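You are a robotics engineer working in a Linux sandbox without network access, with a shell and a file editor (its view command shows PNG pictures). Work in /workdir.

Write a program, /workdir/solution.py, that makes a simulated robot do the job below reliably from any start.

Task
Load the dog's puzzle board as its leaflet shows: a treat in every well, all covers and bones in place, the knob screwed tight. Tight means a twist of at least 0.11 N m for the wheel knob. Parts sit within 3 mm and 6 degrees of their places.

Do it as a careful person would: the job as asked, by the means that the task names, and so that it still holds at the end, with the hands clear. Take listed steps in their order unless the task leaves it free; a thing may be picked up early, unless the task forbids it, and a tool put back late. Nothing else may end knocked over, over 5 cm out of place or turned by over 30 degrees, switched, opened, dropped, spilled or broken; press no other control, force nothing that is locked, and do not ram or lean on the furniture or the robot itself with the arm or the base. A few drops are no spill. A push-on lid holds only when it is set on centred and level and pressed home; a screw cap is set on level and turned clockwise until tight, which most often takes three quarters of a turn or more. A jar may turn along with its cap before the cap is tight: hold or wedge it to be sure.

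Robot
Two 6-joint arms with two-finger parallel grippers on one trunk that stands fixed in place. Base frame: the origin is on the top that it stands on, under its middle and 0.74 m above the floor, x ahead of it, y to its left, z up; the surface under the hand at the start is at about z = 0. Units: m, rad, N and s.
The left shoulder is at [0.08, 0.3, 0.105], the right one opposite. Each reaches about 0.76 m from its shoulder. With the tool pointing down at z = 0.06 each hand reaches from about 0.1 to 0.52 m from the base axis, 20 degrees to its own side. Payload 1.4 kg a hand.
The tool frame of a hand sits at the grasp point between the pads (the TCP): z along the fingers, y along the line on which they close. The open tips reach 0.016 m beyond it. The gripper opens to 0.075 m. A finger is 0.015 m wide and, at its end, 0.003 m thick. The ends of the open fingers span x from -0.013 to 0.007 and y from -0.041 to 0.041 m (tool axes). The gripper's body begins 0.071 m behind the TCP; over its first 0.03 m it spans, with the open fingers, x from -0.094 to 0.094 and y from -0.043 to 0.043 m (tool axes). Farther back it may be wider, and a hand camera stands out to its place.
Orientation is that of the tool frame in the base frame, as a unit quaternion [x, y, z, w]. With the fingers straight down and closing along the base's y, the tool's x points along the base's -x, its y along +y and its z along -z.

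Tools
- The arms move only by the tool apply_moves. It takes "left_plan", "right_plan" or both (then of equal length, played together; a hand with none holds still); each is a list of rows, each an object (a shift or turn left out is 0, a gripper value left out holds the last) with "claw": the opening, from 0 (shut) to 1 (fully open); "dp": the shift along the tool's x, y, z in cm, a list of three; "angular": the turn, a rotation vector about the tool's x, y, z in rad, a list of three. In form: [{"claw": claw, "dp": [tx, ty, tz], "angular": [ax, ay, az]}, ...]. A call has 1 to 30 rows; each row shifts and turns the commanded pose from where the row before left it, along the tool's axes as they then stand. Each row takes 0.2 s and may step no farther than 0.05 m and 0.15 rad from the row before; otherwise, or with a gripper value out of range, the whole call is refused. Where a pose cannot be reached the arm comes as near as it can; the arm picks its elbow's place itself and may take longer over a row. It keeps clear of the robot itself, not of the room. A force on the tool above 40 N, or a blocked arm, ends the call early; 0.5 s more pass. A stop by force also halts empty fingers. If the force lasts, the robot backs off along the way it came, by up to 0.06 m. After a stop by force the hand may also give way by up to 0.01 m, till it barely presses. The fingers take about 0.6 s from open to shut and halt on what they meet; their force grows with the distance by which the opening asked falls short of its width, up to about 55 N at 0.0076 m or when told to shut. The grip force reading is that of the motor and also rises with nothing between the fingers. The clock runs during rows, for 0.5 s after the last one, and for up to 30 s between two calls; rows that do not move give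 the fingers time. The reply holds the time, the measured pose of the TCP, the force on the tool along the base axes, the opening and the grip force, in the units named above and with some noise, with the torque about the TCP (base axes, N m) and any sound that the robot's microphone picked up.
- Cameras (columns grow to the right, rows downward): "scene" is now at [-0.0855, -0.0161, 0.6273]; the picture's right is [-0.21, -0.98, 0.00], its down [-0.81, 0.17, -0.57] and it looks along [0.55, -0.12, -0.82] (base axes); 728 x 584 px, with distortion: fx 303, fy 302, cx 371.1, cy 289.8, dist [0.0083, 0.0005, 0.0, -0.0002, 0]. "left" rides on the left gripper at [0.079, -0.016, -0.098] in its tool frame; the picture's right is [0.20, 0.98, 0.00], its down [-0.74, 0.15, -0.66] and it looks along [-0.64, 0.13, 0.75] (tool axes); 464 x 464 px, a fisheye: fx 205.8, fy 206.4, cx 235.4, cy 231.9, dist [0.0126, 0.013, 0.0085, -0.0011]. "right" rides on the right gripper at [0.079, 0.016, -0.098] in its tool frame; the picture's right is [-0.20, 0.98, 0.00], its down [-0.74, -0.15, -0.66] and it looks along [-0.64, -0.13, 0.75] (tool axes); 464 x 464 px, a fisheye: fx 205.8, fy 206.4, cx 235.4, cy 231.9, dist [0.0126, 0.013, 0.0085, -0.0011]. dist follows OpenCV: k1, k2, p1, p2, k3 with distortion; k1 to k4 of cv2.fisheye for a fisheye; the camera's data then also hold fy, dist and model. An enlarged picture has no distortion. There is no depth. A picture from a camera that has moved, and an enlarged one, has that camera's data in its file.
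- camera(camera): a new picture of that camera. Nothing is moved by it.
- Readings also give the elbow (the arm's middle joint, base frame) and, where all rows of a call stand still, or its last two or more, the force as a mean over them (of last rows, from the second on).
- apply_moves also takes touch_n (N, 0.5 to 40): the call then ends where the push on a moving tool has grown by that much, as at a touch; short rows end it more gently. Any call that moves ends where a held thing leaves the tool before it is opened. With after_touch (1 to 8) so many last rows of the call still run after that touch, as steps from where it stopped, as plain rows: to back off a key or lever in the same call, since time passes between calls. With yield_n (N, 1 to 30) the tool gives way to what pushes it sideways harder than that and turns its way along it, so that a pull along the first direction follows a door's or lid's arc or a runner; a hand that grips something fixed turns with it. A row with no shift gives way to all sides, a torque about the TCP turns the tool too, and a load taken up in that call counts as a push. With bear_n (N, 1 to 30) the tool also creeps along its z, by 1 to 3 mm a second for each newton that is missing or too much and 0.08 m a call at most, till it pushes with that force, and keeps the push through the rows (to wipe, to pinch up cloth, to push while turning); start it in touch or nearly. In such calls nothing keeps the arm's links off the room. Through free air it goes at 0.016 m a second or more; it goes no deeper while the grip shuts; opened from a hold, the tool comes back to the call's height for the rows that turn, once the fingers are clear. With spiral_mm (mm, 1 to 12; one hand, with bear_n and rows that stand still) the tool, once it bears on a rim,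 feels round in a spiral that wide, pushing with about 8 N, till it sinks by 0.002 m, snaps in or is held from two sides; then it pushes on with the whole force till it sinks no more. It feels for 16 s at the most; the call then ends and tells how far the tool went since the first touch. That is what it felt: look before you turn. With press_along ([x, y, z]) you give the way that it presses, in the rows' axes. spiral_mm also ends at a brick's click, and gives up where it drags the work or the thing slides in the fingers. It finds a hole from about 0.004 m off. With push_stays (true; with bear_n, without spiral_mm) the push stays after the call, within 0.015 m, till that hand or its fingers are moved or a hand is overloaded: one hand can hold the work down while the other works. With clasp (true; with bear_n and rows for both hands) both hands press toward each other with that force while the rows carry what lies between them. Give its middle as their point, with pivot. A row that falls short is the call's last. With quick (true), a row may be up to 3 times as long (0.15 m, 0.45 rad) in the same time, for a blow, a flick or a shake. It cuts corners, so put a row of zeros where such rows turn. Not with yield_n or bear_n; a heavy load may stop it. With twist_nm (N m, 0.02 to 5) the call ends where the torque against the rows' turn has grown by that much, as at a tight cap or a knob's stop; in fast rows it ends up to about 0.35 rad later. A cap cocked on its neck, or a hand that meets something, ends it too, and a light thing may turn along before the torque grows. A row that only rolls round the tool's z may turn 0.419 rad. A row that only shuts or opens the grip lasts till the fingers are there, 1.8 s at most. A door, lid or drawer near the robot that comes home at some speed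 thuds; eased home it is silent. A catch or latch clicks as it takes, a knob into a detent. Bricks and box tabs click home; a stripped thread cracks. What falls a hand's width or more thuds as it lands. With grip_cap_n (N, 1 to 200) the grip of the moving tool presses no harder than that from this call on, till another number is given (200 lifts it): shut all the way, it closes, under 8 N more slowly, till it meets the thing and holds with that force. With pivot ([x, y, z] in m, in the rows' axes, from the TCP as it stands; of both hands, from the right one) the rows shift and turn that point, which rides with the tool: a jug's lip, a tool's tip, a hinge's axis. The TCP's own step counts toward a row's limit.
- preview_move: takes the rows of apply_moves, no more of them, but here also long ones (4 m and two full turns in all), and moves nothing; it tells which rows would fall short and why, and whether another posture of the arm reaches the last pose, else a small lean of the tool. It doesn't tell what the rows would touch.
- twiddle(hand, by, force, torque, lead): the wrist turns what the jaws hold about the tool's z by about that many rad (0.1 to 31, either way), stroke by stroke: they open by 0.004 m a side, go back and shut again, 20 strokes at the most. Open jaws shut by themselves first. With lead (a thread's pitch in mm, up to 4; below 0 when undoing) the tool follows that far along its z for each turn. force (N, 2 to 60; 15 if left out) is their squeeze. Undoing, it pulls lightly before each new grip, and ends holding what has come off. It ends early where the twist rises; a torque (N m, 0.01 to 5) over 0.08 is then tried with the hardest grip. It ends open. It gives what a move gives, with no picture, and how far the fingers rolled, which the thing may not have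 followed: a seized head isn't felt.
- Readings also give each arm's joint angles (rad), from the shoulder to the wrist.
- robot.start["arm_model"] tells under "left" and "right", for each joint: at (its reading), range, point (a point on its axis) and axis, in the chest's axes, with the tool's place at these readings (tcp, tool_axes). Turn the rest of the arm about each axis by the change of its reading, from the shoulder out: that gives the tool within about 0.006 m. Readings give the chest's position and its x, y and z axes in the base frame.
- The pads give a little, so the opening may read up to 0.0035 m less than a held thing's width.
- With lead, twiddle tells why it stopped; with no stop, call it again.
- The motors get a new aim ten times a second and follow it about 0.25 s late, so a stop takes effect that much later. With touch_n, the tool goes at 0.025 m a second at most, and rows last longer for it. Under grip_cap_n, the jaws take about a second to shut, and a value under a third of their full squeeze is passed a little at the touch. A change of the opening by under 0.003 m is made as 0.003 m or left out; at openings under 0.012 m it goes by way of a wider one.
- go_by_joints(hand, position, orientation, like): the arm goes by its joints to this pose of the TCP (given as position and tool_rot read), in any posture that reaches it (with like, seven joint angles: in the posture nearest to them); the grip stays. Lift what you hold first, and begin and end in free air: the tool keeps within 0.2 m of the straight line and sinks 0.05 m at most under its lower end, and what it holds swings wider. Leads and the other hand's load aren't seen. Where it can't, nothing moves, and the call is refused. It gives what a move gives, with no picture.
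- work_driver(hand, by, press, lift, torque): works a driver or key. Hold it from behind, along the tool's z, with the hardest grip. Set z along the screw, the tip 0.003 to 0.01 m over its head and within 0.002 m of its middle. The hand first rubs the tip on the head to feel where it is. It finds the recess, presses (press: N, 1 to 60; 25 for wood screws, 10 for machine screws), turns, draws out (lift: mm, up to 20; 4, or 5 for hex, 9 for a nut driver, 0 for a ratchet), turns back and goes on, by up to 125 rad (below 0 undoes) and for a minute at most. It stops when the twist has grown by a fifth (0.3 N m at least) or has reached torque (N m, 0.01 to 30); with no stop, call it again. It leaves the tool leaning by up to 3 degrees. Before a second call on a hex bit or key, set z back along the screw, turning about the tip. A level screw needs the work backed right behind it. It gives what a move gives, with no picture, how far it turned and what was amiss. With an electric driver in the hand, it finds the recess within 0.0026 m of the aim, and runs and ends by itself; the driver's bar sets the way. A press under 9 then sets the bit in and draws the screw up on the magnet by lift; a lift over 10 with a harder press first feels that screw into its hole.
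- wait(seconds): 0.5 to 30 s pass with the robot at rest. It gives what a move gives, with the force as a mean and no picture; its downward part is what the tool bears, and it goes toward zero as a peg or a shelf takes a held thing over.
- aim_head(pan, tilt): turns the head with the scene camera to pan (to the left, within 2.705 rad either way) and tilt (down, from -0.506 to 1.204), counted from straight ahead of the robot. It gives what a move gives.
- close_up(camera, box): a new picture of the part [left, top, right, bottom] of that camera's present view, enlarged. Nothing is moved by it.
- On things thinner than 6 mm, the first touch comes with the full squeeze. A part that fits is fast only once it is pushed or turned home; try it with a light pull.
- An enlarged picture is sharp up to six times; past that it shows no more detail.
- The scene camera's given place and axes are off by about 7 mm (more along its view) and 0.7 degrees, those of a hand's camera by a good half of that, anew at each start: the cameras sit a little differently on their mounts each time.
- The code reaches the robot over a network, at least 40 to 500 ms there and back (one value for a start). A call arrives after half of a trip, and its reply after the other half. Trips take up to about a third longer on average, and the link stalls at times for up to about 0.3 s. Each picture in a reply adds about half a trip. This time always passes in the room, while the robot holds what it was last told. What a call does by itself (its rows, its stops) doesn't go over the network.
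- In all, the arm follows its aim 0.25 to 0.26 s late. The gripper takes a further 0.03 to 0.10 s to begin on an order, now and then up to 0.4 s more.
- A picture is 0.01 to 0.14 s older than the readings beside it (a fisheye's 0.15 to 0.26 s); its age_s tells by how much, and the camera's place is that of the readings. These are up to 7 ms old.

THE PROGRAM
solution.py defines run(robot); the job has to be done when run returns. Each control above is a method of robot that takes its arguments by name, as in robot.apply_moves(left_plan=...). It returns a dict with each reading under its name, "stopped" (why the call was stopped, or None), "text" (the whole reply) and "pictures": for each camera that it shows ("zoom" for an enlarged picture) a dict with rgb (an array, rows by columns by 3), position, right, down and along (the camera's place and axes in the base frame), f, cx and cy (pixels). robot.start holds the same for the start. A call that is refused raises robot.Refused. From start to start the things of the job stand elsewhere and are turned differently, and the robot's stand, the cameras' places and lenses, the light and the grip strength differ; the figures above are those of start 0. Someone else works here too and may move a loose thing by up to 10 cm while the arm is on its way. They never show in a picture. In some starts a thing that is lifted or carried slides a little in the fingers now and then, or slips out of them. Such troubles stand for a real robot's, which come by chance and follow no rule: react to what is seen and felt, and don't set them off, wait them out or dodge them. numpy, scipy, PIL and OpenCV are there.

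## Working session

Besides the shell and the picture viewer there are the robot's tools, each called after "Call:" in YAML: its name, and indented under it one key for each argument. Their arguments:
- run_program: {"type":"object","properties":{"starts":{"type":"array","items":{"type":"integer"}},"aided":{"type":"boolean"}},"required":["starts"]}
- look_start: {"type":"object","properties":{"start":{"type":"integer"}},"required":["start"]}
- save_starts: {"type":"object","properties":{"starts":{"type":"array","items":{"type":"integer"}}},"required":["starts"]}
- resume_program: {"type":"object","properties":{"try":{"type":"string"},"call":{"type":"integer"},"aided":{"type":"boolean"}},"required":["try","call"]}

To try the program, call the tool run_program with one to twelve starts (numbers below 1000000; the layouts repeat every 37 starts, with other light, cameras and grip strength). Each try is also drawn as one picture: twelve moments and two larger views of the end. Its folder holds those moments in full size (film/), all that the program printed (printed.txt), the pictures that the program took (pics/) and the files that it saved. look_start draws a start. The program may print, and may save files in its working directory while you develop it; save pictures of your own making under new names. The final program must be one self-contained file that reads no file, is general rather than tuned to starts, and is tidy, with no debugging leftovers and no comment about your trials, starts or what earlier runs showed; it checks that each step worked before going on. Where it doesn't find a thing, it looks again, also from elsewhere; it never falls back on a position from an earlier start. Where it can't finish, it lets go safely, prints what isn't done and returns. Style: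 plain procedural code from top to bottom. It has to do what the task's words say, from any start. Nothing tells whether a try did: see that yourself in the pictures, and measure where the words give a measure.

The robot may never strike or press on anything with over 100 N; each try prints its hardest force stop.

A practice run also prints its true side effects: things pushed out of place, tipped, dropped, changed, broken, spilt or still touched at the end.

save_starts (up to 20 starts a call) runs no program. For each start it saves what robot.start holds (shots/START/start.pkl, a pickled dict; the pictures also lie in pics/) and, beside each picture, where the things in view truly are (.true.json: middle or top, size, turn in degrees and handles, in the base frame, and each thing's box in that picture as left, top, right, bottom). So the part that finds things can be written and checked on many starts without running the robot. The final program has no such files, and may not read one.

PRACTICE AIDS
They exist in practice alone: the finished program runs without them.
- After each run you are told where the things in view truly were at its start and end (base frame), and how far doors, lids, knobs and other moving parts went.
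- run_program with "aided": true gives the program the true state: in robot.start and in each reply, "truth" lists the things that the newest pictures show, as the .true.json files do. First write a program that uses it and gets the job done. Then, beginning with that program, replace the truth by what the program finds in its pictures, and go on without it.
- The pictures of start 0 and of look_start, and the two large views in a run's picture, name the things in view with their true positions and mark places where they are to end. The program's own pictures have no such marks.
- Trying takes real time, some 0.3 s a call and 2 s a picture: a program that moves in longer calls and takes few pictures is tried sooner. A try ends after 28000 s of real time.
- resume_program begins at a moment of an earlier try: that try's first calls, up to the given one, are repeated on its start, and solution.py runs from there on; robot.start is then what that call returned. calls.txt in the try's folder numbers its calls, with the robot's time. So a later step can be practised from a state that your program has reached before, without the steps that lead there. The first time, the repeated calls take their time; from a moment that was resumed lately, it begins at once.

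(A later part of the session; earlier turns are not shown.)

```bash
cd /workdir && cat src/e_task.py
```

```text
# ---------------------------------------------------------------- planning

TILTS = np.array([0, 8, -8, 16, -16, 23, -23, 29, -29, 35, -35]) * DEG
TURN_STEP = 10 * DEG
TURNS = np.arange(36) * TURN_STEP
LOOK = 45 * MM
FINGER_GAP = 7 * MM
PAD = np.array([-1 * MM, 0, FINGER_END - 4 * MM])


def places():
    """Where the parts go, in the leaflet's order and the board's frame.

    A part is lined up at the height hover to within play, let go at release, and ends at rest."""
    def place(kind, name, xy, z, play, hover=3 * MM, rest=None):
        release = upright(xy, z)
        return dict(kind=kind, name=name, release=release, rest=release if rest is None else rest, hover=hover, play=play)

    found = [place('treat', f'treat {k + 1}', well, (0 if k < 3 else -RECESS) - 1 * MM, 1.2 * MM,
                   rest=upright(well, -depth)) for k, (well, depth) in enumerate(WELLS)]
    found.append(place('wheel', 'wheel', POST, 0.0, 0.35 * MM, POST_TOP + 2.5 * MM))
    found.append(place('knob', 'knob', POST, KNOB_ON, 0.4 * MM, POST_TOP + 2.5 * MM, upright(POST, KNOB_HOME)))
    found += [place('cup', f'cup {k + 1}', seat, -RECESS, 0.35 * MM) for k, seat in enumerate(SEATS)]
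    found += [place('slider', f'slider {k + 1}', (x, TRACK_MOUTH), -RECESS, 0.45 * MM, rest=upright((x, TRACK_END), -RECESS))
              for k, x in enumerate(TRACKS)]
    found += [place('bone', f'bone {k + 1}', (x, TRACK_MOUTH), -RECESS, 0.6 * MM) for k, x in enumerate(TRACKS)]
    return found


def turned(T, angle):
    return T @ upright((0, 0), 0, angle)


def grips(kind):
    """The tool's poses in a part's frame with which it may be gripped, by tilt and by turn."""
    table = np.zeros((len(TILTS), len(TURNS), 4, 4))
    for i, tilt in enumerate(TILTS):
        height = PARTS[kind]['tip'] + 4 * MM * np.cos(tilt) + 7 * MM * abs(np.sin(tilt))
        for k, turn in enumerate(TURNS):
            R = rz(turn) @ ry(np.pi - tilt)
            pad = [0, -15 * MM * np.sin(turn) if kind == 'bone' else 0, height]
            table[i, k] = pose(R, pad - R @ PAD)
    return table


GRIPS = {kind: grips(kind) for kind in PARTS}


def grip_width(kind, grip):
    """What the fingers hold; a bone is taken end to end or across the two lobes at one end."""
    return 39 * MM if kind == 'bone' and abs(grip[0, 1]) > 0.7 else PARTS[kind]['width']


def like_turns(kind):
    """The turns, in steps, that leave a part the same."""
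    return np.arange(0, len(TURNS), max(round(PARTS[kind]['period'] / TURN_STEP), 1))


def clearing(kind):
    """How far the fingers rise from their grip on a part until they are clear of it."""
    return PARTS[kind]['height'] - PARTS[kind]['tip'] + 4 * MM


def grip_strain(S, hand, part, T, gap=FINGER_GAP, rise=0.0):
    """The strain of each grip on a part at the pose T, by tilt and by turn."""
    kind = part['kind']
    cost = strain(S, hand, (T @ GRIPS[kind]).reshape(-1, 4, 4), PARTS[kind]['width'] + 2 * gap,
                  max(rise, clearing(kind)), part)
    cost = cost.reshape(len(TILTS), len(TURNS))
    if kind == 'bone':
        cost += np.where(abs(np.sin(2 * TURNS)) > 0.01, np.inf, 1.5 * abs(np.sin(TURNS)))
    return cost


def place_strain(S, hand, part, place):
    """The strain of each grip at a place, with all that has to be done there."""
    cost = grip_strain(S, hand, part, S['board'] @ place['release'], 3 * MM, place['hover'] - place['release'][2, 3])
    if part['kind'] == 'slider':
        cost = np.maximum(cost, grip_strain(S, hand, part, S['board'] @ place['rest'], 3 * MM))
    if part['kind'] == 'knob':
        cost = np.max([np.roll(cost, k, 1) for k in range(7)], 0)
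    return cost


def best_grip(kind, taking, giving):
    """The least strain of a carry between two poses with these strains, and the grip that has it."""
    total = taking + np.min([np.roll(giving, -k, 1) for k in like_turns(kind)], 0) + (TILTS[:, None] / (14 * DEG)) ** 2
    i, k = np.unravel_index(total.argmin(), total.shape)
    return total[i, k], GRIPS[kind][i, k]


def free_spots(S, part):
    """Level, empty places where a part can be set down for a while, those amid the arms first."""
    shape = PARTS[part['kind']]
    if part['kind'] == 'treat':
        xy = apply(S['board'], box(np.arange(-145, 150, 10), np.arange(-65, 66, 13), [0]) * MM)[:, :2]
        z, room = BOARD_TOP, shape['radius'] + 3 * MM
    else:
        xy = box(np.arange(0.15, 0.5, 0.02), np.arange(-0.44, 0.45, 0.02), [0])[:, :2]
        z, room = 0.0, shape['radius'] + 20 * MM
    around = xy[:, None] + np.vstack([ring(r, count=16) for r in np.linspace(0, room, 4)])[:, :2]
    free = (abs(skyline(S, around, 0.0, part) - z) < 0.5 * MM).all(1)
    free &= sample(S['clutter'], ((around - [MAP_X[0], MAP_Y[0]]) / MAP_CELL)[..., ::-1]).max(1) < 0
    xy = xy[free]
    spots = []
    for k in np.argsort(distance(xy, (0.2, 0.0))):
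        if len(spots) < 12 and all(distance(xy[k], T[:2, 3]) > (0.03 if z else 0.07) for T in spots):
            spots.append(upright(xy[k], z))
    return spots


def plan(S, part, place):
    """The strain, hand and grip of the best way to a place, and the spot of a stop on the way if it needs one."""
    kind = part['kind']
    taking = {hand: grip_strain(S, hand, part, part['pose']) for hand in HANDS}
    giving = {hand: place_strain(S, hand, part, place) for hand in HANDS}
    best = min(((*best_grip(kind, taking[hand], giving[hand]), hand, None) for hand in HANDS), key=lambda way: way[0])
    stop_price = 3.0 + 3.0 * part.get('stops', 0)
    for spot in free_spots(S, part) if best[0] > stop_price else []:
        tables = None
        for k in range(0, round(PARTS[kind]['period'] / TURN_STEP) or 1, 3):
            if tables is None or kind == 'bone':
                there = {hand: grip_strain(S, hand, part, turned(spot, TURNS[k])) for hand in HANDS}
                tables = there
            else:
                there = {hand: np.roll(tables[hand], -k, 1) for hand in HANDS}
            onward = min(best_grip(kind, there[hand], giving[hand])[0] for hand in HANDS)
            for hand in HANDS:
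                cost, grip = best_grip(kind, taking[hand], there[hand])
                if cost + onward + stop_price < best[0]:
                    best = (cost + onward + stop_price, grip, hand, turned(spot, TURNS[k]))
    return best


def best_turn(S, hand, part, poses):
    """Of the turns that leave the held part the same, the one that suits the hand best at these poses; or None."""
    turns = TURNS[like_turns(part['kind'])]
    opening = part['width'] + 6 * MM
    cost = np.max([strain(S, hand, np.array([turned(T, turn) @ part['grip'] for turn in turns]), opening,
                          clearing(part['kind']), part, 0.4)
                   for T in poses], 0)
    cost = cost + 0.02 * np.array([abs(wrap(yaw_of(poses[0]) + turn - yaw_of(part['pose']))) for turn in turns])
    return turns[cost.argmin()] if np.isfinite(cost.min()) else None


# ---------------------------------------------------------------- picking up and setting down

def withdraw(S, hand, rise):
    """Lifts the tool straight up by rise, and on to the height from which it looks."""
    tool = tool_now(S, hand)
    path = [joints_for(S, hand, raised(tool, share * rise)) for share in (0.15, 0.4, 0.7, 1.0)]
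    path = list(np.clip(path, JOINT_LOW, JOINT_HIGH))
    follow(S, hand, path + list(np.linspace(path[-1], above(S, hand, tool, LOOK), 3)[1:]))


def forget(S, part):
    S['parts'] = [other for other in S['parts'] if other is not part]


def same_way(kind, T, like):
    """The pose T of a part, turned by whole periods so as to lie nearest to the pose like."""
    return turned(T, wrap(yaw_of(T) - yaw_of(like), PARTS[kind]['period']) + yaw_of(like) - yaw_of(T))


def pick_up(S, hand, part, grip):
    """Measures a part from above and from close by, grips and lifts it. Tells whether it is held."""
    kind, expected = part['kind'], part['pose']
    part['width'] = grip_width(kind, grip)
    if not travel(S, hand, above(S, hand, expected @ grip, LOOK), FULL_OPENING):
        return False
    found = loose_parts(S, hand, photograph(S, hand), kind, expected[:2, 3], 1, 0.13)
    if not found:
        forget(S, part)
        return False
    part['pose'] = same_way(kind, found[0], expected)
    if apart(part['pose'], expected) > 15 * MM or abs(wrap(yaw_of(part['pose']) - yaw_of(expected))) > 10 * DEG:
        log('   MOVED', kind, (part['pose'][:3, 3] - expected[:3, 3]) / MM)  #DBG
        survey(S, part)
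        return False

    gripping = part['pose'] @ grip
    straight(S, hand, raised(gripping, clearing(kind)), opening=part['width'] + 2 * FINGER_GAP)
    zoom = photograph(S, hand, envelope(kind, part['pose'], 8 * MM))
    T, fit = fit_standing(zoom, kind, part['pose'][:2, 3], part['pose'][2, 3], [yaw_of(part['pose'])], 5 * MM, 1 * MM)
    log('    near look', fit, (T[:3, 3] - part['pose'][:3, 3]) / MM, versus(S, kind, T)); keep(S, 'near', zoom, kind=kind, T=T, fit=fit)  #DBG
    held = False
    if fit > GOOD_FIT:
        part['pose'] = same_way(kind, upright(T[:2, 3], T[2, 3], yaw_of(T)), expected)
        gripping = part['pose'] @ grip
        if settle(S, hand, gripping, 1 * MM, 3):
            width = jaws(S, hand, 0, PARTS[kind]['force'])
            held = abs(width - part['width'] + 1 * MM) < 4.5 * MM
            log('    gripped', width / MM, S['now'][hand + '_gripper_force'], held)  #DBG
            if not held:
                jaws(S, hand, part['width'] + 2 * FINGER_GAP)
    if held:
        S['held'] = part
        centred = inv(tool_now(S, hand)) @ part['pose']
        centred[1, 3] = 0
        part['grip'] = inv(centred)
    else:
        part['pose'][2, 3] = expected[2, 3]
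    withdraw(S, hand, clearing(kind))
    return held and holding(S, hand)


def holding(S, hand):
    """Whether the part is still in the fingers; if it is not, it is looked for near where it fell."""
    part = S['held']
    if part is None:
        return False
    part['pose'] = tool_now(S, hand) @ inv(part['grip'])
    if S['now'][hand + '_grip_width'] > 0.6 * part['width'] and 'left' not in str(S['now']['stopped']).replace('left ', ''):
        return True
    log('   LOST', part['kind'], S['now'][hand + '_grip_width'], part['pose'][:3, 3] / MM)  #DBG
    S['held'] = None
    forget(S, part)
    return False


def measure_held(S, hand, zoom):
    """Finds how the part sits in the fingers. Tells whether it was seen there."""
    part = S['held']
    kind, tool = part['kind'], tool_now(S, hand)
    prior = tool @ inv(part['grip'])
    pivot = part['grip'] @ shift(*PAD)
    spin = 3 * DEG if PARTS[kind]['period'] else 0.01 * DEG
    spread = np.array([1.5 * MM, 1.5 * MM, 0.5 * MM, 0.4 * DEG, 1 * DEG, spin])
    T, fit = fit_part(zoom, kind, [prior], spread, pivot, 3 * MM)
    if fit < CLOSE_FIT:
        for slid in np.array([0, 3, 6, -3]) * MM:
            for swung in np.array([0, 5, -5, 10, -10, 16, -16]) * DEG:
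                guess = prior @ pivot @ twist([0, 0, slid, 0, swung, 0]) @ inv(pivot)
                other, other_fit = fit_part(zoom, kind, [guess], spread * [2, 1, 3, 1, 3, 1], pivot, 4 * MM)
                if other_fit > fit + 0.1:
                    T, fit = other, other_fit
            if fit > CLOSE_FIT:
                break
        log('      held search')  #DBG
    log('      held', fit, untwist(inv(prior @ pivot) @ T @ pivot) / np.repeat([MM, DEG], 3)); keep(S, 'held', zoom, kind=kind, T=T, fit=fit, prior=prior)  #DBG
    if fit > GOOD_FIT:
        part['pose'], part['grip'] = T, inv(T) @ tool
    return fit > GOOD_FIT


def let_go(S, hand, gap=3 * MM):
    """Opens the fingers a little and lifts them clear."""
    part = S['held']
    part['pose'] = tool_now(S, hand) @ inv(part['grip'])
    S['held'] = None
    jaws(S, hand, part['width'] + 2 * gap)
    withdraw(S, hand, clearing(part['kind']))


def set_down(S, hand, spot):
    """Sets the held part down on a free spot."""
    part = S['held']
    turn = best_turn(S, hand, part, [spot])
    if turn is None:
        return False
    spot = turned(spot, turn)
    travel(S, hand, above(S, hand, spot @ part['grip'], 25 * MM))
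    if holding(S, hand):
        measure_held(S, hand, photograph(S, hand, envelope(part['kind'], part['pose'], 10 * MM)))
        settle(S, hand, spot @ part['grip'], 2 * MM, 2)
    if holding(S, hand):
        let_go(S, hand, 5 * MM)
        part['pose'] = upright(part['pose'][:2, 3], spot[2, 3], yaw_of(part['pose']))
        part['stops'] = part.get('stops', 0) + 1
    return True


def put_aside(S, hand):
    """Frees the hand by setting what it holds on any free spot."""
    if S['held'] is not None:
        any(set_down(S, hand, turned(spot, yaw)) for spot in free_spots(S, S['held']) for yaw in TURNS[::9])


# ---------------------------------------------------------------- fitting a part in

def sight(S, hand, target):
    """Measures board and held part in one view. Gives the board's pose and how the part lies against target in it."""
    part = S['held']
    both = np.vstack([envelope(part['kind'], T, 8 * MM) for T in (part['pose'], S['board'] @ target)])
    pics = [photograph(S, hand), photograph(S, hand, both)]
    board = board_from_hand(S, pics, target)
    if board is None:
        return None, None
    pics[1]['board_pose'] = board
    measure_held(S, hand, pics[1])
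    miss = untwist(inv(board @ target) @ part['pose'])
    log('     miss', miss / np.repeat([MM, DEG], 3))  #DBG
    return board, miss


def line_up(S, hand, over, play):
    """Brings the held part to a pose in the board's frame. Gives the board's pose as last seen, or None."""
    part = S['held']
    board = None
    for look in range(8):
        if not holding(S, hand):
            return None
        board, miss = sight(S, hand, over)
        if board is None:
            return None
        aside = np.hypot(*miss[:2])
        if aside < play * (1 + look / 5) and abs(miss[2]) < 2.5 * MM and np.linalg.norm(miss[3:]) < 1.5 * DEG:
            break
        if aside > 12 * MM:
            travel(S, hand, above(S, hand, board @ over @ part['grip'], 15 * MM))
        else:
            settle(S, hand, board @ over @ part['grip'], play)
    return board


def sink(S, hand, board, target, enough):
    """Pushes the held part lightly down to a pose in the board's frame, and wiggles it if it stays on a rim.

    Tells whether it is seen to end less than enough above that pose."""
    part = S['held']
    for push, wiggle in np.array([(6, 0), (8, 1.5), (9, 3)]) * MM:
        deep = raised(board @ target, -push) @ part['grip']
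        around = [shift(*point) @ deep for point in ring(wiggle, count=8)] if wiggle else []
        press(S, hand, [deep] + around + around[:1] + [deep])
        if not holding(S, hand):
            return False
        board, miss = sight(S, hand, target)
        if board is None:
            return False
        if miss[2] < 0.6 * min(enough, 4 * MM) and np.linalg.norm(miss[3:]) < 4 * DEG:
            return True
    return miss[2] < enough


def fit_in(S, hand, place):
    """Carries the held part to its place and lowers it in. Gives the pose that it then has, or None."""
    part = S['held']
    kind = part['kind']
    for _ in range(6):
        poses = [place['release']]
        if kind == 'slider':
            poses.append(place['rest'])
        if kind == 'knob':
            poses += [turned(place['release'], -turn) for turn in TURNS[1:7]]
        turn = best_turn(S, hand, part, [S['board'] @ T for T in poses])
        if turn is None:
            return None
        target = turned(place['release'], turn)
        over = raised(target, place['hover'] - target[2, 3])
        miss = untwist(inv(S['board'] @ over) @ part['pose'])
        if np.hypot(*miss[:2]) > 10 * MM or abs(miss[5]) > 5 * DEG:
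            travel(S, hand, above(S, hand, S['board'] @ over @ part['grip'], 15 * MM))
        board = line_up(S, hand, over, place['play'])
        if not holding(S, hand):
            return None
        if board is None:
            survey(S)
            part['pose'] = tool_now(S, hand) @ inv(part['grip'])
            continue
        if kind == 'treat':
            settle(S, hand, board @ target @ part['grip'], 1.5 * MM, 3)
            return board @ target if holding(S, hand) else None
        if sink(S, hand, board, target, {'wheel': POST_TOP - 8 * MM, 'knob': 2.6 * MM}.get(kind, 4 * MM)):
            return board @ target
        log('   STUCK', place['name'])  #DBG
        if not holding(S, hand):
            return None
        straight(S, hand, raised(board @ over, 3 * MM) @ part['grip'])
    return None


def check(S, hand, place):
    """How a part lies against its place as seen from the hand, as shift and turn; None if it isn't seen there."""
    kind = place['kind']
    pics = [photograph(S, hand), photograph(S, hand, envelope(kind, S['board'] @ place['rest'], 12 * MM))]
    board = board_from_hand(S, pics, place['rest'])
    if board is None:
        return None
    pics[1]['board_pose'] = board
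    rest = board @ place['rest']
    spread = np.array([5 * MM, 5 * MM, 0.5 * MM, 0.7 * DEG, 0.7 * DEG, 10 * DEG if PARTS[kind]['period'] else 0.01 * DEG])
    T, fit = fit_part(pics[1], kind, [rest], spread, slack=4 * MM)
    off = untwist(inv(rest) @ T)
    log('     check', place['name'], fit, off / np.repeat([MM, DEG], 3), versus(S, kind, T)); keep(S, 'check', pics[1], kind=kind, T=T, fit=fit, prior=rest)  #DBG
    return off if fit > GOOD_FIT else None


def sits(place, off):
    play = WELL_RADIUS - PARTS['treat']['radius'] + 1 * MM if place['kind'] == 'treat' else 2.2 * MM
    return off is not None and np.hypot(*off[:2]) < play and abs(off[2]) < 2.5 * MM and np.linalg.norm(off[3:]) < 4 * DEG


def push_home(S, hand):
    """Slides the held slider from its track's mouth under the rails, as far as it goes."""
    part = S['held']
    jaws(S, hand, PARTS['slider']['width'] + 4 * MM)
    jaws(S, hand, 0, 8)
    for _ in range(3):
        tool = tool_now(S, hand)
        left = TRACK_END - local(S['board'], (tool @ inv(part['grip']))[:2, 3])[1]
        log('     to push', left / MM)  #DBG
        if left > 1 * MM:
            press(S, hand, [shift(*S['board'][:3, 1] * (left + 3 * MM)) @ raised(tool, -0.7 * MM)], 4 * MM)


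def stroke_yaws(S, hand, yaw):
    """The held knob's yaws in the board's frame, clockwise, on the longest stroke through yaw that the hand can make."""
    part = S['held']
    yaws = yaw - np.arange(-40, 41) * 5 * DEG
    tools = np.array([S['board'] @ upright(POST, KNOB_HOME, a) @ part['grip'] for a in yaws])
    cost = strain(S, hand, tools, part['width'] + 2 * FINGER_GAP, KNOB_ON - KNOB_HOME, part, 0.8)
    runs = ndimage.label((cost < min(cost[40], 5) + 2.5) | (yaws == yaws[40]))[0]
    return yaws[runs == runs[40]]


def turn_knob(S, hand, tools, limit=None):
    """Turns the knob through a list of tool poses. Gives how many were passed and the twist against the last.

    With a limit it goes step by step and stops where the twist reaches that; else a rise of the twist ends it."""
    path = [joints_for(S, hand, T) for T in tools]
    aim = None
    for steps in [path] if limit is None else [[q] for q in path]:
        ran = follow(S, hand, steps, aim=aim, twist_nm=TIGHT if limit is None else 3 * TIGHT)
        aim = steps[-1] if ran else None
        felt = S['now'][hand + '_moment'][2]
        if limit is not None and (felt >= limit or not ran):
            break
    passed = 1 + int(np.argmin([abs(q - joints_now(S, hand)).max() for q in path]))
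    if aim is not None:
        follow(S, hand, [joints_now(S, hand)], aim=aim)
    return passed, felt


def screw_on(S, hand, T):
    """Turns the knob, held on the post at the pose T, clockwise stroke by stroke. Tells whether it got tight."""
    part = S['held']
    yaw = yaw_of(inv(S['board']) @ T)
    yaws = stroke_yaws(S, hand, yaw)
    stroke = yaws[yaws < yaw - DEG]
    turns, idle, limit = 0.0, [0.05], None

    def tool_at(yaw, push=0.0):
        return S['board'] @ upright(POST, max(KNOB_ON - THREAD_PITCH * turns, KNOB_HOME) - push, yaw) @ part['grip']

    for _ in range(70 if len(yaws) > 6 else 0):
        if len(stroke):
            passed, felt = turn_knob(S, hand, [tool_at(a, 2 * MM) for a in stroke], limit)
            turns += passed * 5 / 360
            log('     stroke', passed * 5, 'of', len(stroke) * 5, 'turns', turns, 'felt', felt, limit, S['now'][hand + '_contact_force'], versus(S, 'knob', tool_now(S, hand) @ inv(part['grip'])))  #DBG
            yaw = stroke[passed - 1]
            if limit is not None and felt >= limit:
                return True
            limit = np.median(idle) + TIGHT if passed < len(stroke) - 1 or felt > np.median(idle) + 0.5 * TIGHT else None
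            idle.append(np.clip(felt, 0, 0.15))
        if turns > 11:
            break
        jaws(S, hand, part['width'] + 2 * FINGER_GAP)
        follow(S, hand, [joints_for(S, hand, tool_at(a)) for a in yaws[yaws > yaw - DEG][::-1]])
        board_from_hand(S, [photograph(S, hand)], upright(POST, KNOB_HOME))
        settle(S, hand, tool_at(yaws[0]), 1 * MM, 3)
        if abs(jaws(S, hand, 0, PARTS['knob']['force']) - part['width']) > 4 * MM:
            break
        stroke = yaws[1:] if limit is None else yaws[1:13]
    return False


def load(S, place):
    """Puts a part in its place and makes sure of it, trying again where that goes wrong."""
    kind = place['kind']
    for _ in range(8):
        checkpoint(S, place['name'])  #DBG
        loose = [part for part in S['parts'] if part['kind'] == kind and not part['place']]
        if not loose:
            search(S, kind)
            loose = [part for part in S['parts'] if part['kind'] == kind and not part['place']]
        if not loose:
            raise Unfinished(f'no loose {kind} was found')
        (cost, grip, hand, spot), part = min(((plan(S, part, place), part) for part in loose[:3]), key=lambda way: way[0][0])
        log('  plan', hand, cost, 'tilt', (np.pi - lean_of(grip)) / DEG, 'from', part['pose'][:3, 3] / MM, 'via', spot is not None and spot[:3, 3] / MM)  #DBG
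        if not np.isfinite(cost):
            raise Unfinished(f'the {kind} is out of reach')
        if not pick_up(S, hand, part, grip):
            continue
        if spot is not None:
            if not set_down(S, hand, spot):
                put_aside(S, hand)
            continue
        T = fit_in(S, hand, place)
        if T is None:
            put_aside(S, hand)
            continue
        if kind == 'slider':
            push_home(S, hand)
        if kind == 'knob' and not screw_on(S, hand, T):
            let_go(S, hand)
            raise Unfinished('the knob would not get tight')
        let_go(S, hand)
        part['pose'] = S['board'] @ place['rest']
        if sits(place, check(S, hand, place)):
            part['place'] = place
            return
        log('   NOT SEATED', place['name'])  #DBG
    raise Unfinished(f'the {place["name"]} would not go in')


def prepare(S):
    """Clears the head camera's view, finds the things and learns the arms' errors."""
    if RESUME: return  #DBG
    robot = S['robot']
    S['lenses'] = robot.start['pictures']
    S['gains'] = {camera: cast_gains(raw) for camera, raw in S['lenses'].items()}
    for hand in HANDS:
        park(S, hand)
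    order(S, 'aim_head', pan=0.0, tilt=1.0)
    S['head'] = given_pose(robot.camera(camera='scene')['pictures']['scene'])
    survey(S)
    calibrate(S)
    survey(S)


def run(robot):
    S = dict(robot=robot, now=robot.start, errors={hand: ERRORS_MEAN.copy() for hand in HANDS},
             board=None, parts=[], held=None, out=None, todo=places(), dice=np.random.default_rng(0))
    if RESUME: import zlib, base64; S.update(pickle.loads(zlib.decompress(base64.b64decode(RESUME))))  #DBG
    try:
        prepare(S)
        if STAGE == 'survey': S['todo'] = []  #DBG
        if STAGE == 'noknob': S['todo'] = [p for p in S['todo'] if p['kind'] != 'knob']  #DBG
        while S['todo']:
            load(S, S['todo'][0])
            S['todo'].pop(0)
    except (Unfinished, robot.Refused) as reason:
        log('UNFINISHED', reason)  #DBG
        print(f'Not done: {", ".join(place["name"] for place in S["todo"])} ({reason}).')
    if S['out']:
        park(S, S['out'])
    log('END', S['now']['time_s'], time.process_time())  #DBG
```

```bash
cd /workdir && ls runs runs/017 runs/017/* | head -80; cat dev/brief.sh; cat dev/show2.py; cat dev/lib.py; cat dev/ed.py; nproc; free -g
```

```text
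runs:
002_start0
003_start0
004_start0
004_start1
004_start8
005_start0
006_start0
006_start4
006_start7
007_start0
007_start1
007_start12
007_start4
007_start7
007_start8
008_start0
008_start1
008_start2
009_start0
009_start1
009_start11
009_start2
010_start0
010_start1
010_start10
011_start0
011_start10
012_start0
012_start1
012_start11
012_start2
013_start0
014_start0
015_start0
016_start0
017_start0
017_start1
017_start11
017_start2
017_start3
017_start4
017_start5
017_start6
#!/bin/bash
# brief.sh run from-pattern [lines]
sed -n "/^$2/,\$p" /workdir/runs/$1/log.txt | grep -v "settle\|      miss\|\[ spot\|\[ near\|\[ held\|\[ check\|      board [0-9]\|spot .* scene" | cut -c1-${4:-140} | head -${3:-100}
# show2.py run:tags:kind:first:count ...
import sys; sys.path.insert(0,'/workdir/dev')
from lib import *
ims=[]
for a in sys.argv[1:]:
    run,tags,kind,first,count=a.split(':')
    for d in [d for d in kept(run,*tags.split(',')) if d['n']>=int(first) and (kind=='any' or d.get('kind')==kind)][:int(count)]:
        p=pic_of(d)
        if 'kind' in d: ims.append(draw(p,d['kind'],d['T'],3,f"{run[4:]} {d['tag']} {d['n']} {d['fit']:.2f}"))
        else: ims.append(drawb(p,d.get('board'),f"{run[4:]} {d['tag']} {d['n']}"))
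ims=[cv2.resize(im,(464,464*im.shape[0]//im.shape[1])) for im in ims]
cols=4 if len(ims)>6 else 3
H=max(im.shape[0] for im in ims); out=np.zeros((H*((len(ims)+cols-1)//cols),464*cols,3),np.uint8)
for k,im in enumerate(ims): out[H*(k//cols):H*(k//cols)+im.shape[0],464*(k%cols):464*(k%cols+1)]=im
cv2.imwrite('/workdir/pics/show.png',out[...,::-1]); print(len(ims))
import sys,glob; sys.path.insert(0,'/workdir/dev')
exec(''.join(open(f).read() for f in sorted(glob.glob('/workdir/src/[a-z]_*.py'))))
from mont import mont
np.set_printoptions(linewidth=220,suppress=True,precision=2)
def log(*w): pass
def keep(*a,**k): pass
def kept(run,*tags):
    out=[]
    with open(f'/workdir/runs/{run}/kept.pkl','rb') as f:
        while True:
            try: d=pickle.load(f)
            except EOFError: return out
            if not tags or d['tag'] in tags: d['run']=run; out.append(d)
def pic_of(d):
    raw=dict(d['raw']); raw['rgb']=cv2.imdecode(raw['rgb'],1); p=develop(raw,d['gains'],d['pose'],d.get('near_fingers') or ())
    if d.get('board_pose') is not None: p['board_pose']=d['board_pose']
    return p
def dots(im,uv,c):
    for u in uv: cv2.circle(im,tuple(int(round(x)) for x in u),0,c,1)
def draw(pic,kind,P,reach=3,text=''):
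    im=np.clip(pic['rgb'],0,255).astype(np.uint8).copy(); T=inv(pic['pose'])@P
    _,uv,n=part_outline(pic,kind,T); pts,seen,n,w=part_edges(pic,kind,T,reach)
    dots(im,uv,(0,255,255)); dots(im,seen,(255,255,0)); cv2.putText(im,text,(5,20),0,.6,(255,255,255),2)
    return im
def drawb(pic,T,text=''):
    im=np.clip(pic['rgb'],0,255).astype(np.uint8).copy()
    if T is not None: dots(im,board_outline(pic,T)[1],(0,255,255)); dots(im,board_edges(pic,T,2)[1],(255,0,0))
    cv2.putText(im,text,(5,20),0,.6,(255,255,255),2); return im
import zlib
def state(run,n): return pickle.loads(zlib.decompress(open(f'/workdir/runs/{run}/states/{n}','rb').read()))
A,B,C,D,E_=['/workdir/src/'+n for n in ('a_base.py','b_vision.py','c_motion.py','d_look.py','e_task.py')]
def sub(f,a,b,n=1):
    s=open(f).read(); assert s.count(a)>=1,(f,a)
    if n==1: assert s.count(a)==1,('many',f,a)
    open(f,'w').write(s.replace(a,b))
def between(f,a,b,new):
    s=open(f).read(); i=s.index(a); j=s.index(b,i+1) if b else len(s); open(f,'w').write(s[:i]+new+s[j:])
2
               total        used        free      shared  buff/cache   available
Mem:               3           0           3           0           0           3
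Swap:              0           0           0ls: cannot access 'runs/017': No such file or directory
ls: cannot access 'runs/017/*': No such file or directory
```

View /workdir/start0/pics/000_scene.png

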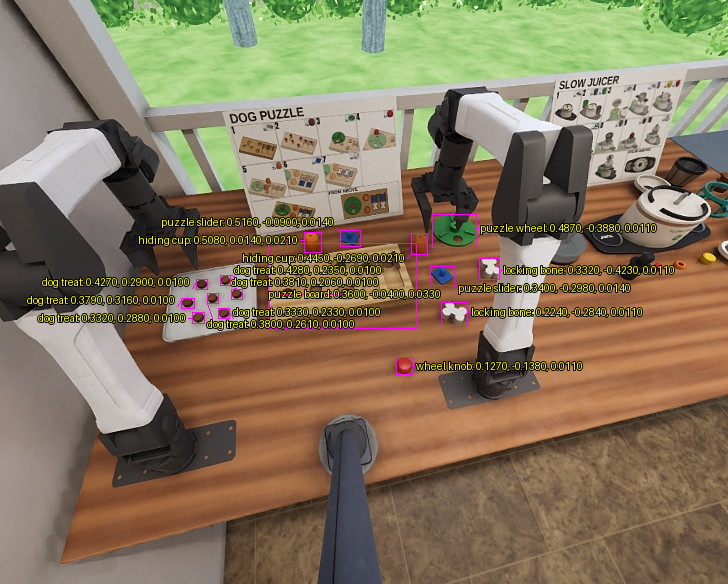

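```bash
cd /workdir && for s in 3 5; do echo "== $s"; sed -n '/^slider 1/,$p' runs/017_start$s/log.txt | grep -v "\[ spot\|\[ near\|\[ held\|\[ check\|      board [0-9]\|spot .* scene" | cut -c1-150 | head -75; done
```

```text
== 3
slider 1 time 994.0 call 518
  plan right 0.0 tilt 0.0 from [ 282.31 -277.87    3.41] via False
    travel right risk 20.4 height 0.06 in 0.5
      miss [ 0.76 -0.73 -0.4 ] [-0.25  0.17 -0.03 -0.15 -0.11 -0.05]
    spot slider right [ 284.31 -275.87] 0.0 fit 0.99 vs [-0.8, 1.7, 1.5, 0.2]
    near look 1.0 [ 0.21  0.44 -0.07] vs [-0.6, 2.1, 1.4, 0.3]
      settle [0.79 0.56 0.18] [-0.04 -0.22  0.12]
    gripped 15.9 16.8 True
    travel right risk 0.0 height 0.1 in 0.0
      miss [1.14 1.26 0.21] [ 0.17  0.05 -0.19 -0.18  0.27  0.27]
      held 0.93 [-1.2   0.07 -2.31 -0.21 -1.2  -0.27]
     miss [-4.57  0.39 16.77 -0.02  1.54 -0.13]
      settle [ 0.24 -0.45  0.49] [ 0.02 -0.05  0.15]
      settle [ 0.44 -0.25  0.49] [ 0.02 -0.05  0.04]
      settle [-0.15 -0.06 -0.02] [0.15 0.05 0.04]
      held search
      held 0.61 [-1.84  0.25 -0.38  0.05 -0.03 -0.25]
     miss [-1.55 -0.42  0.15  0.16  0.14  0.5 ]
      settle [-2.41  0.22 -0.67] [-0.04  0.41 -0.5 ]
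      settle [1.45 0.26 0.15] [-0.1  -0.26  0.18]
      settle [-0.33 -0.74 -0.03] [-0.19  0.2   0.18]
      settle [ 1.25 -0.3   1.85] [-0.1  -0.15  0.18]
      held search
      held 0.6 [ 1.71 -0.34  0.1   0.03  0.58  0.13]
     miss [ 1.42 -0.42  1.74 -0.07 -0.46 -0.14]
      settle [-0.7  -0.05 -0.52] [-0.01  0.24  0.03]
      settle [-0.21  0.03 -1.22] [ 0.09 -0.11 -0.2 ]
      settle [-0.2  -0.93  0.19] [ 0.2  -0.01  0.03]
      settle [0.27 1.77 1.04] [-0.02 -0.1  -0.09]
      held search
      held 0.55 [-1.65  0.36 -0.22  0.01 -0.12 -0.07]
     miss [-3.43 -0.48  1.4   0.15  0.22 -0.12]
      settle [ 0.42 -0.81 -1.38] [-0.13 -0.23  0.35]
      settle [-1.15  0.54  1.36] [ 0.14  0.2  -0.21]
      settle [-0.66  0.72  0.17] [ 0.02  0.1  -0.22]
      settle [ 0.55 -0.58 -0.89] [0.01 0.1  0.12]
      held search
      held 0.64 [-0.68  0.11  0.75  0.61  3.33 -0.31]
     miss [ 1.08 -0.97 -1.71 -0.17 -3.51  0.52]
      settle [ 0.06 -0.56 -0.14] [-0.01 -0.25  0.15]
      settle [ 0.27  0.43 -0.35] [-0.24 -0.11 -0.19]
      settle [-0.31 -0.04  0.35] [0.14 0.2  0.04]
      held search
      held 0.6 [ 0.1  -0.15  0.32 -0.2   0.19  0.86]
     miss [ 0.07  1.    0.05 -0.08 -0.42 -0.99]
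      settle [ 0.35 -0.76  0.17] [0.25 0.18 0.29]
      settle [ 0.35  0.   -0.84] [ 0.1  -0.04 -0.4 ]
      held search
      held 0.66 [-0.25  0.17 -0.08  0.51  0.   -0.56]
     miss [-1.03  0.53 -0.78  0.59  0.05  0.73]
      settle [-0.46  0.77 -0.  ] [-0.03 -0.22  0.04]
      settle [0.44 0.51 1.81] [-0.37 -0.07  0.05]
      settle [ 0.97 -0.3  -0.17] [-0.01  0.12  0.16]
      settle [-0.73 -0.23 -0.49] [ 0.21 -0.01 -0.18]
      held search
      held 0.69 [-0.05  0.06  0.04  0.21  0.05  0.13]
     miss [ 0.67  0.41 -0.47  0.61 -0.19 -0.11]
      pressed [2.25 0.47 8.91] [1.5, 0.1, 4.2]
      held search
      held 0.54 [ 2.02 -0.63 -0.63  0.33 -0.53 -3.12]
     miss [-0.32 -0.73  3.88 -0.15  1.71  3.29]
      pressed [ 1.56 -0.11 10.14] [0.5, 0.0, 4.7]
      held search
      held 0.69 [ 3.64  2.26 -0.98  0.04  5.18 -0.59]
     miss [ 3.   -3.41  3.6  -1.48 -4.16  1.34]
      pressed [-1.4   3.89 11.16] [0.4, -0.2, 5.3]
      held search
      held 0.0 [-0.64  2.12 -0.21  0.   -0.22  1.83]
     miss [ 2.18 -2.66  3.27 -0.68 -1.3  -1.4 ]
     to push 50.45
      pressed [  1.37 -43.61   2.27] [2.4, -7.3, 2.8]
     to push 47.74
      pressed [  0.74 -38.64   3.48] [0.7, -9.1, 0.4]
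     to push 42.66
      pressed [  5.61 -10.38   1.34] [-5.9, -9.5, -1.4]
== 5
slider 1 time 952.4 call 550
  plan right 0.0 tilt 0.0 from [ 133.96 -144.56    1.05] via False
    travel right risk 2.29 height 0.06 in 0.5
      miss [-0.02  0.03 -0.63] [ 0.17  0.1   0.06 -0.11  0.16 -0.05]
    spot slider right [ 132.96 -145.56] 0.0 fit 0.99 vs [-9.3, 1.0, 1.5, -1.6]
    near look 0.99 [-0.26 -0.06  0.75] vs [-9.6, 0.9, 2.3, -1.5]
      settle [ 0.1  -1.03 -0.97] [-0.13  0.13  0.16]
      settle [-1.39 -0.61 -0.89] [0.02 0.11 0.05]
      settle [ 0.15 -0.27 -0.37] [-0.    0.12  0.16]
    gripped 15.6 17.5 True
    travel right risk 0.0 height 0.12 in 0.0
      miss [-0.88  0.24  3.96] [ 0.23 -0.59 -0.17  0.37  0.19  0.11]
      held 1.0 [0.33 0.64 0.26 0.11 0.31 0.25]
     miss [ 1.84 -0.61 18.07 -0.51  0.34  0.11]
      settle [ 0.25 -0.32 -0.32] [ 0.1   0.25 -0.01]
      held 0.99 [ 0.32  0.03 -0.29 -0.24 -0.44 -0.09]
     miss [-0.38 -0.45 -0.36  0.06 -0.15  0.06]
      settle [ 0.25 -0.4  -0.36] [-0.06 -0.15 -0.06]
      settle [ 0.26 -0.12 -0.54] [-0.14 -0.07 -0.14]
      held 0.98 [ 0.05 -0.06 -0.05 -0.21 -0.11 -0.06]
     miss [-0.29 -0.57 -0.56  0.34 -0.19  0.11]
      settle [-0.05  0.12 -0.88] [-0.17 -0.17  0.37]
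      held 0.99 [ 0.01  0.01  0.02  0.05 -0.14 -0.  ]
     miss [-0.21 -0.1  -0.62  0.24 -0.35 -0.46]
      pressed [-0.03 -2.7   9.81] [0.8, 0.8, 6.2]
      held search
      held 0.98 [ -1.13   0.18   0.01   0.03 -11.09  -0.05]
     miss [  0.88  -0.38   4.3   -0.49 -10.28  -0.12]
      pressed [-0.07 -2.73 10.91] [-0.4, -0.1, 5.9]
      held search
      held 1.0 [-1.71  0.04 -0.49  0.03 -9.23  0.56]
     miss [ 1.95  0.31  4.1  -0.66 -8.67 -0.09]
      pressed [ 0.02 -1.88 11.35] [-0.1, 2.5, 5.6]
      held search
      held 0.97 [-0.36 -0.02 -0.32 -0.06 -9.19  0.77]
     miss [ 1.3   0.17  3.88 -0.51 -8.63  0.24]
     to push 53.17
      pressed [-37.99  -2.02   6.1 ] [-10.0, -0.1, 2.8]
     to push 42.34
      pressed [ 5.2   8.18 -4.58] [-7.2, -4.3, -1.1]
     to push -8.44
      board search 31 351
   NOT SEATED slider 1
slider 1 time 1023.5 call 597
  plan right 0.0 tilt 0.0 from [ 348.52 -127.7    26.  ] via False
    travel right risk 0.0 height 0.1 in 0.0
      miss [-1.29 -0.46  0.29] [ 0.16 -0.51  0.53 -0.29  0.3  -0.14]
    spot slider right [ 359.52 -119.7 ] 36.4 fit 0.81 vs [-10.0, -2.9, 1.6, -1.2]
   MOVED slider [10.46  7.82  8.56]
  board from head 0.78
  survey board vs [-8.1, -3.1, 0.0, -1.0] tray [280. 265.] 105.0
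  walls (np.float64(-0.8), np.float64(0.44500000000000095))
  survey found {'treat': 7, 'wheel': 1, 'knob': 1, 'cup': 2, 'slider': 2, 'bone': 2}
slider 1 time 1040.6 call 610
  plan right 0.0 tilt 0.0 from [ 358.99 -119.88   34.56] via False
    travel right risk 4.2 height 0.06 in 0.5
      miss [0.06 2.78 3.72] [ 0.27 -0.05 -0.72  0.37 -0.27 -0.05]
    spot slider right [ 357.99 -117.88] 26.0 fit 0.64 vs [-10.5, -4.3, -3.5, -1.1]
    near look 0.56 [ 1.12 -1.45  0.71] vs [-9.4, -5.8, -2.8, -1.1]
      settle [-0.39 -0.06  0.84] [ 0.03 -0.28  0.32]
    gripped 15.8 16.6 True
    travel right risk 0.0 height 0.06 in 0.0
      miss [0.37 0.19 1.76] [ 0.09  0.35 -0.91  0.85  0.21 -0.31]
      held search
      held 0.81 [ 2.94  0.5  -4.29  0.12  0.58 -0.77]
     miss [-2.38  1.86 20.2  -0.29  0.19  1.  ]
      settle [-0.56  0.46  2.02] [-0.36  0.11  0.2 ]
      settle [-0.09 -0.13  0.75] [-0.36  0.12  0.2 ]
      held search
      held 0.76 [-2.33  0.03  0.75  0.12  4.25 -0.16]
     miss [0.03 0.18 0.42 0.27 4.43 0.12]
      settle [-0.36 -1.   -1.52] [0.33 0.02 0.06]
      settle [ 0.17 -0.22 -0.06] [0.25 0.09 0.06]
      held 0.77 [-0.03  0.01  0.05  0.04 -0.08  0.04]
     miss [ 1.17  0.22 -0.13 -0.24  0.15 -0.16]
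```

```bash
cd /workdir && grep "\[ held" runs/017_start3/log.txt | tail -12; python dev/show2.py 017_start3:held:slider:0:12
```

```text
        [ held 243 ]
        [ held 261 ]
        [ held 263 ]
        [ held 265 ]
        [ held 269 ]
        [ held 271 ]
        [ held 273 ]
        [ held 275 ]
        [ held 277 ]
        [ held 279 ]
        [ held 297 ]
        [ held 299 ]
12
```

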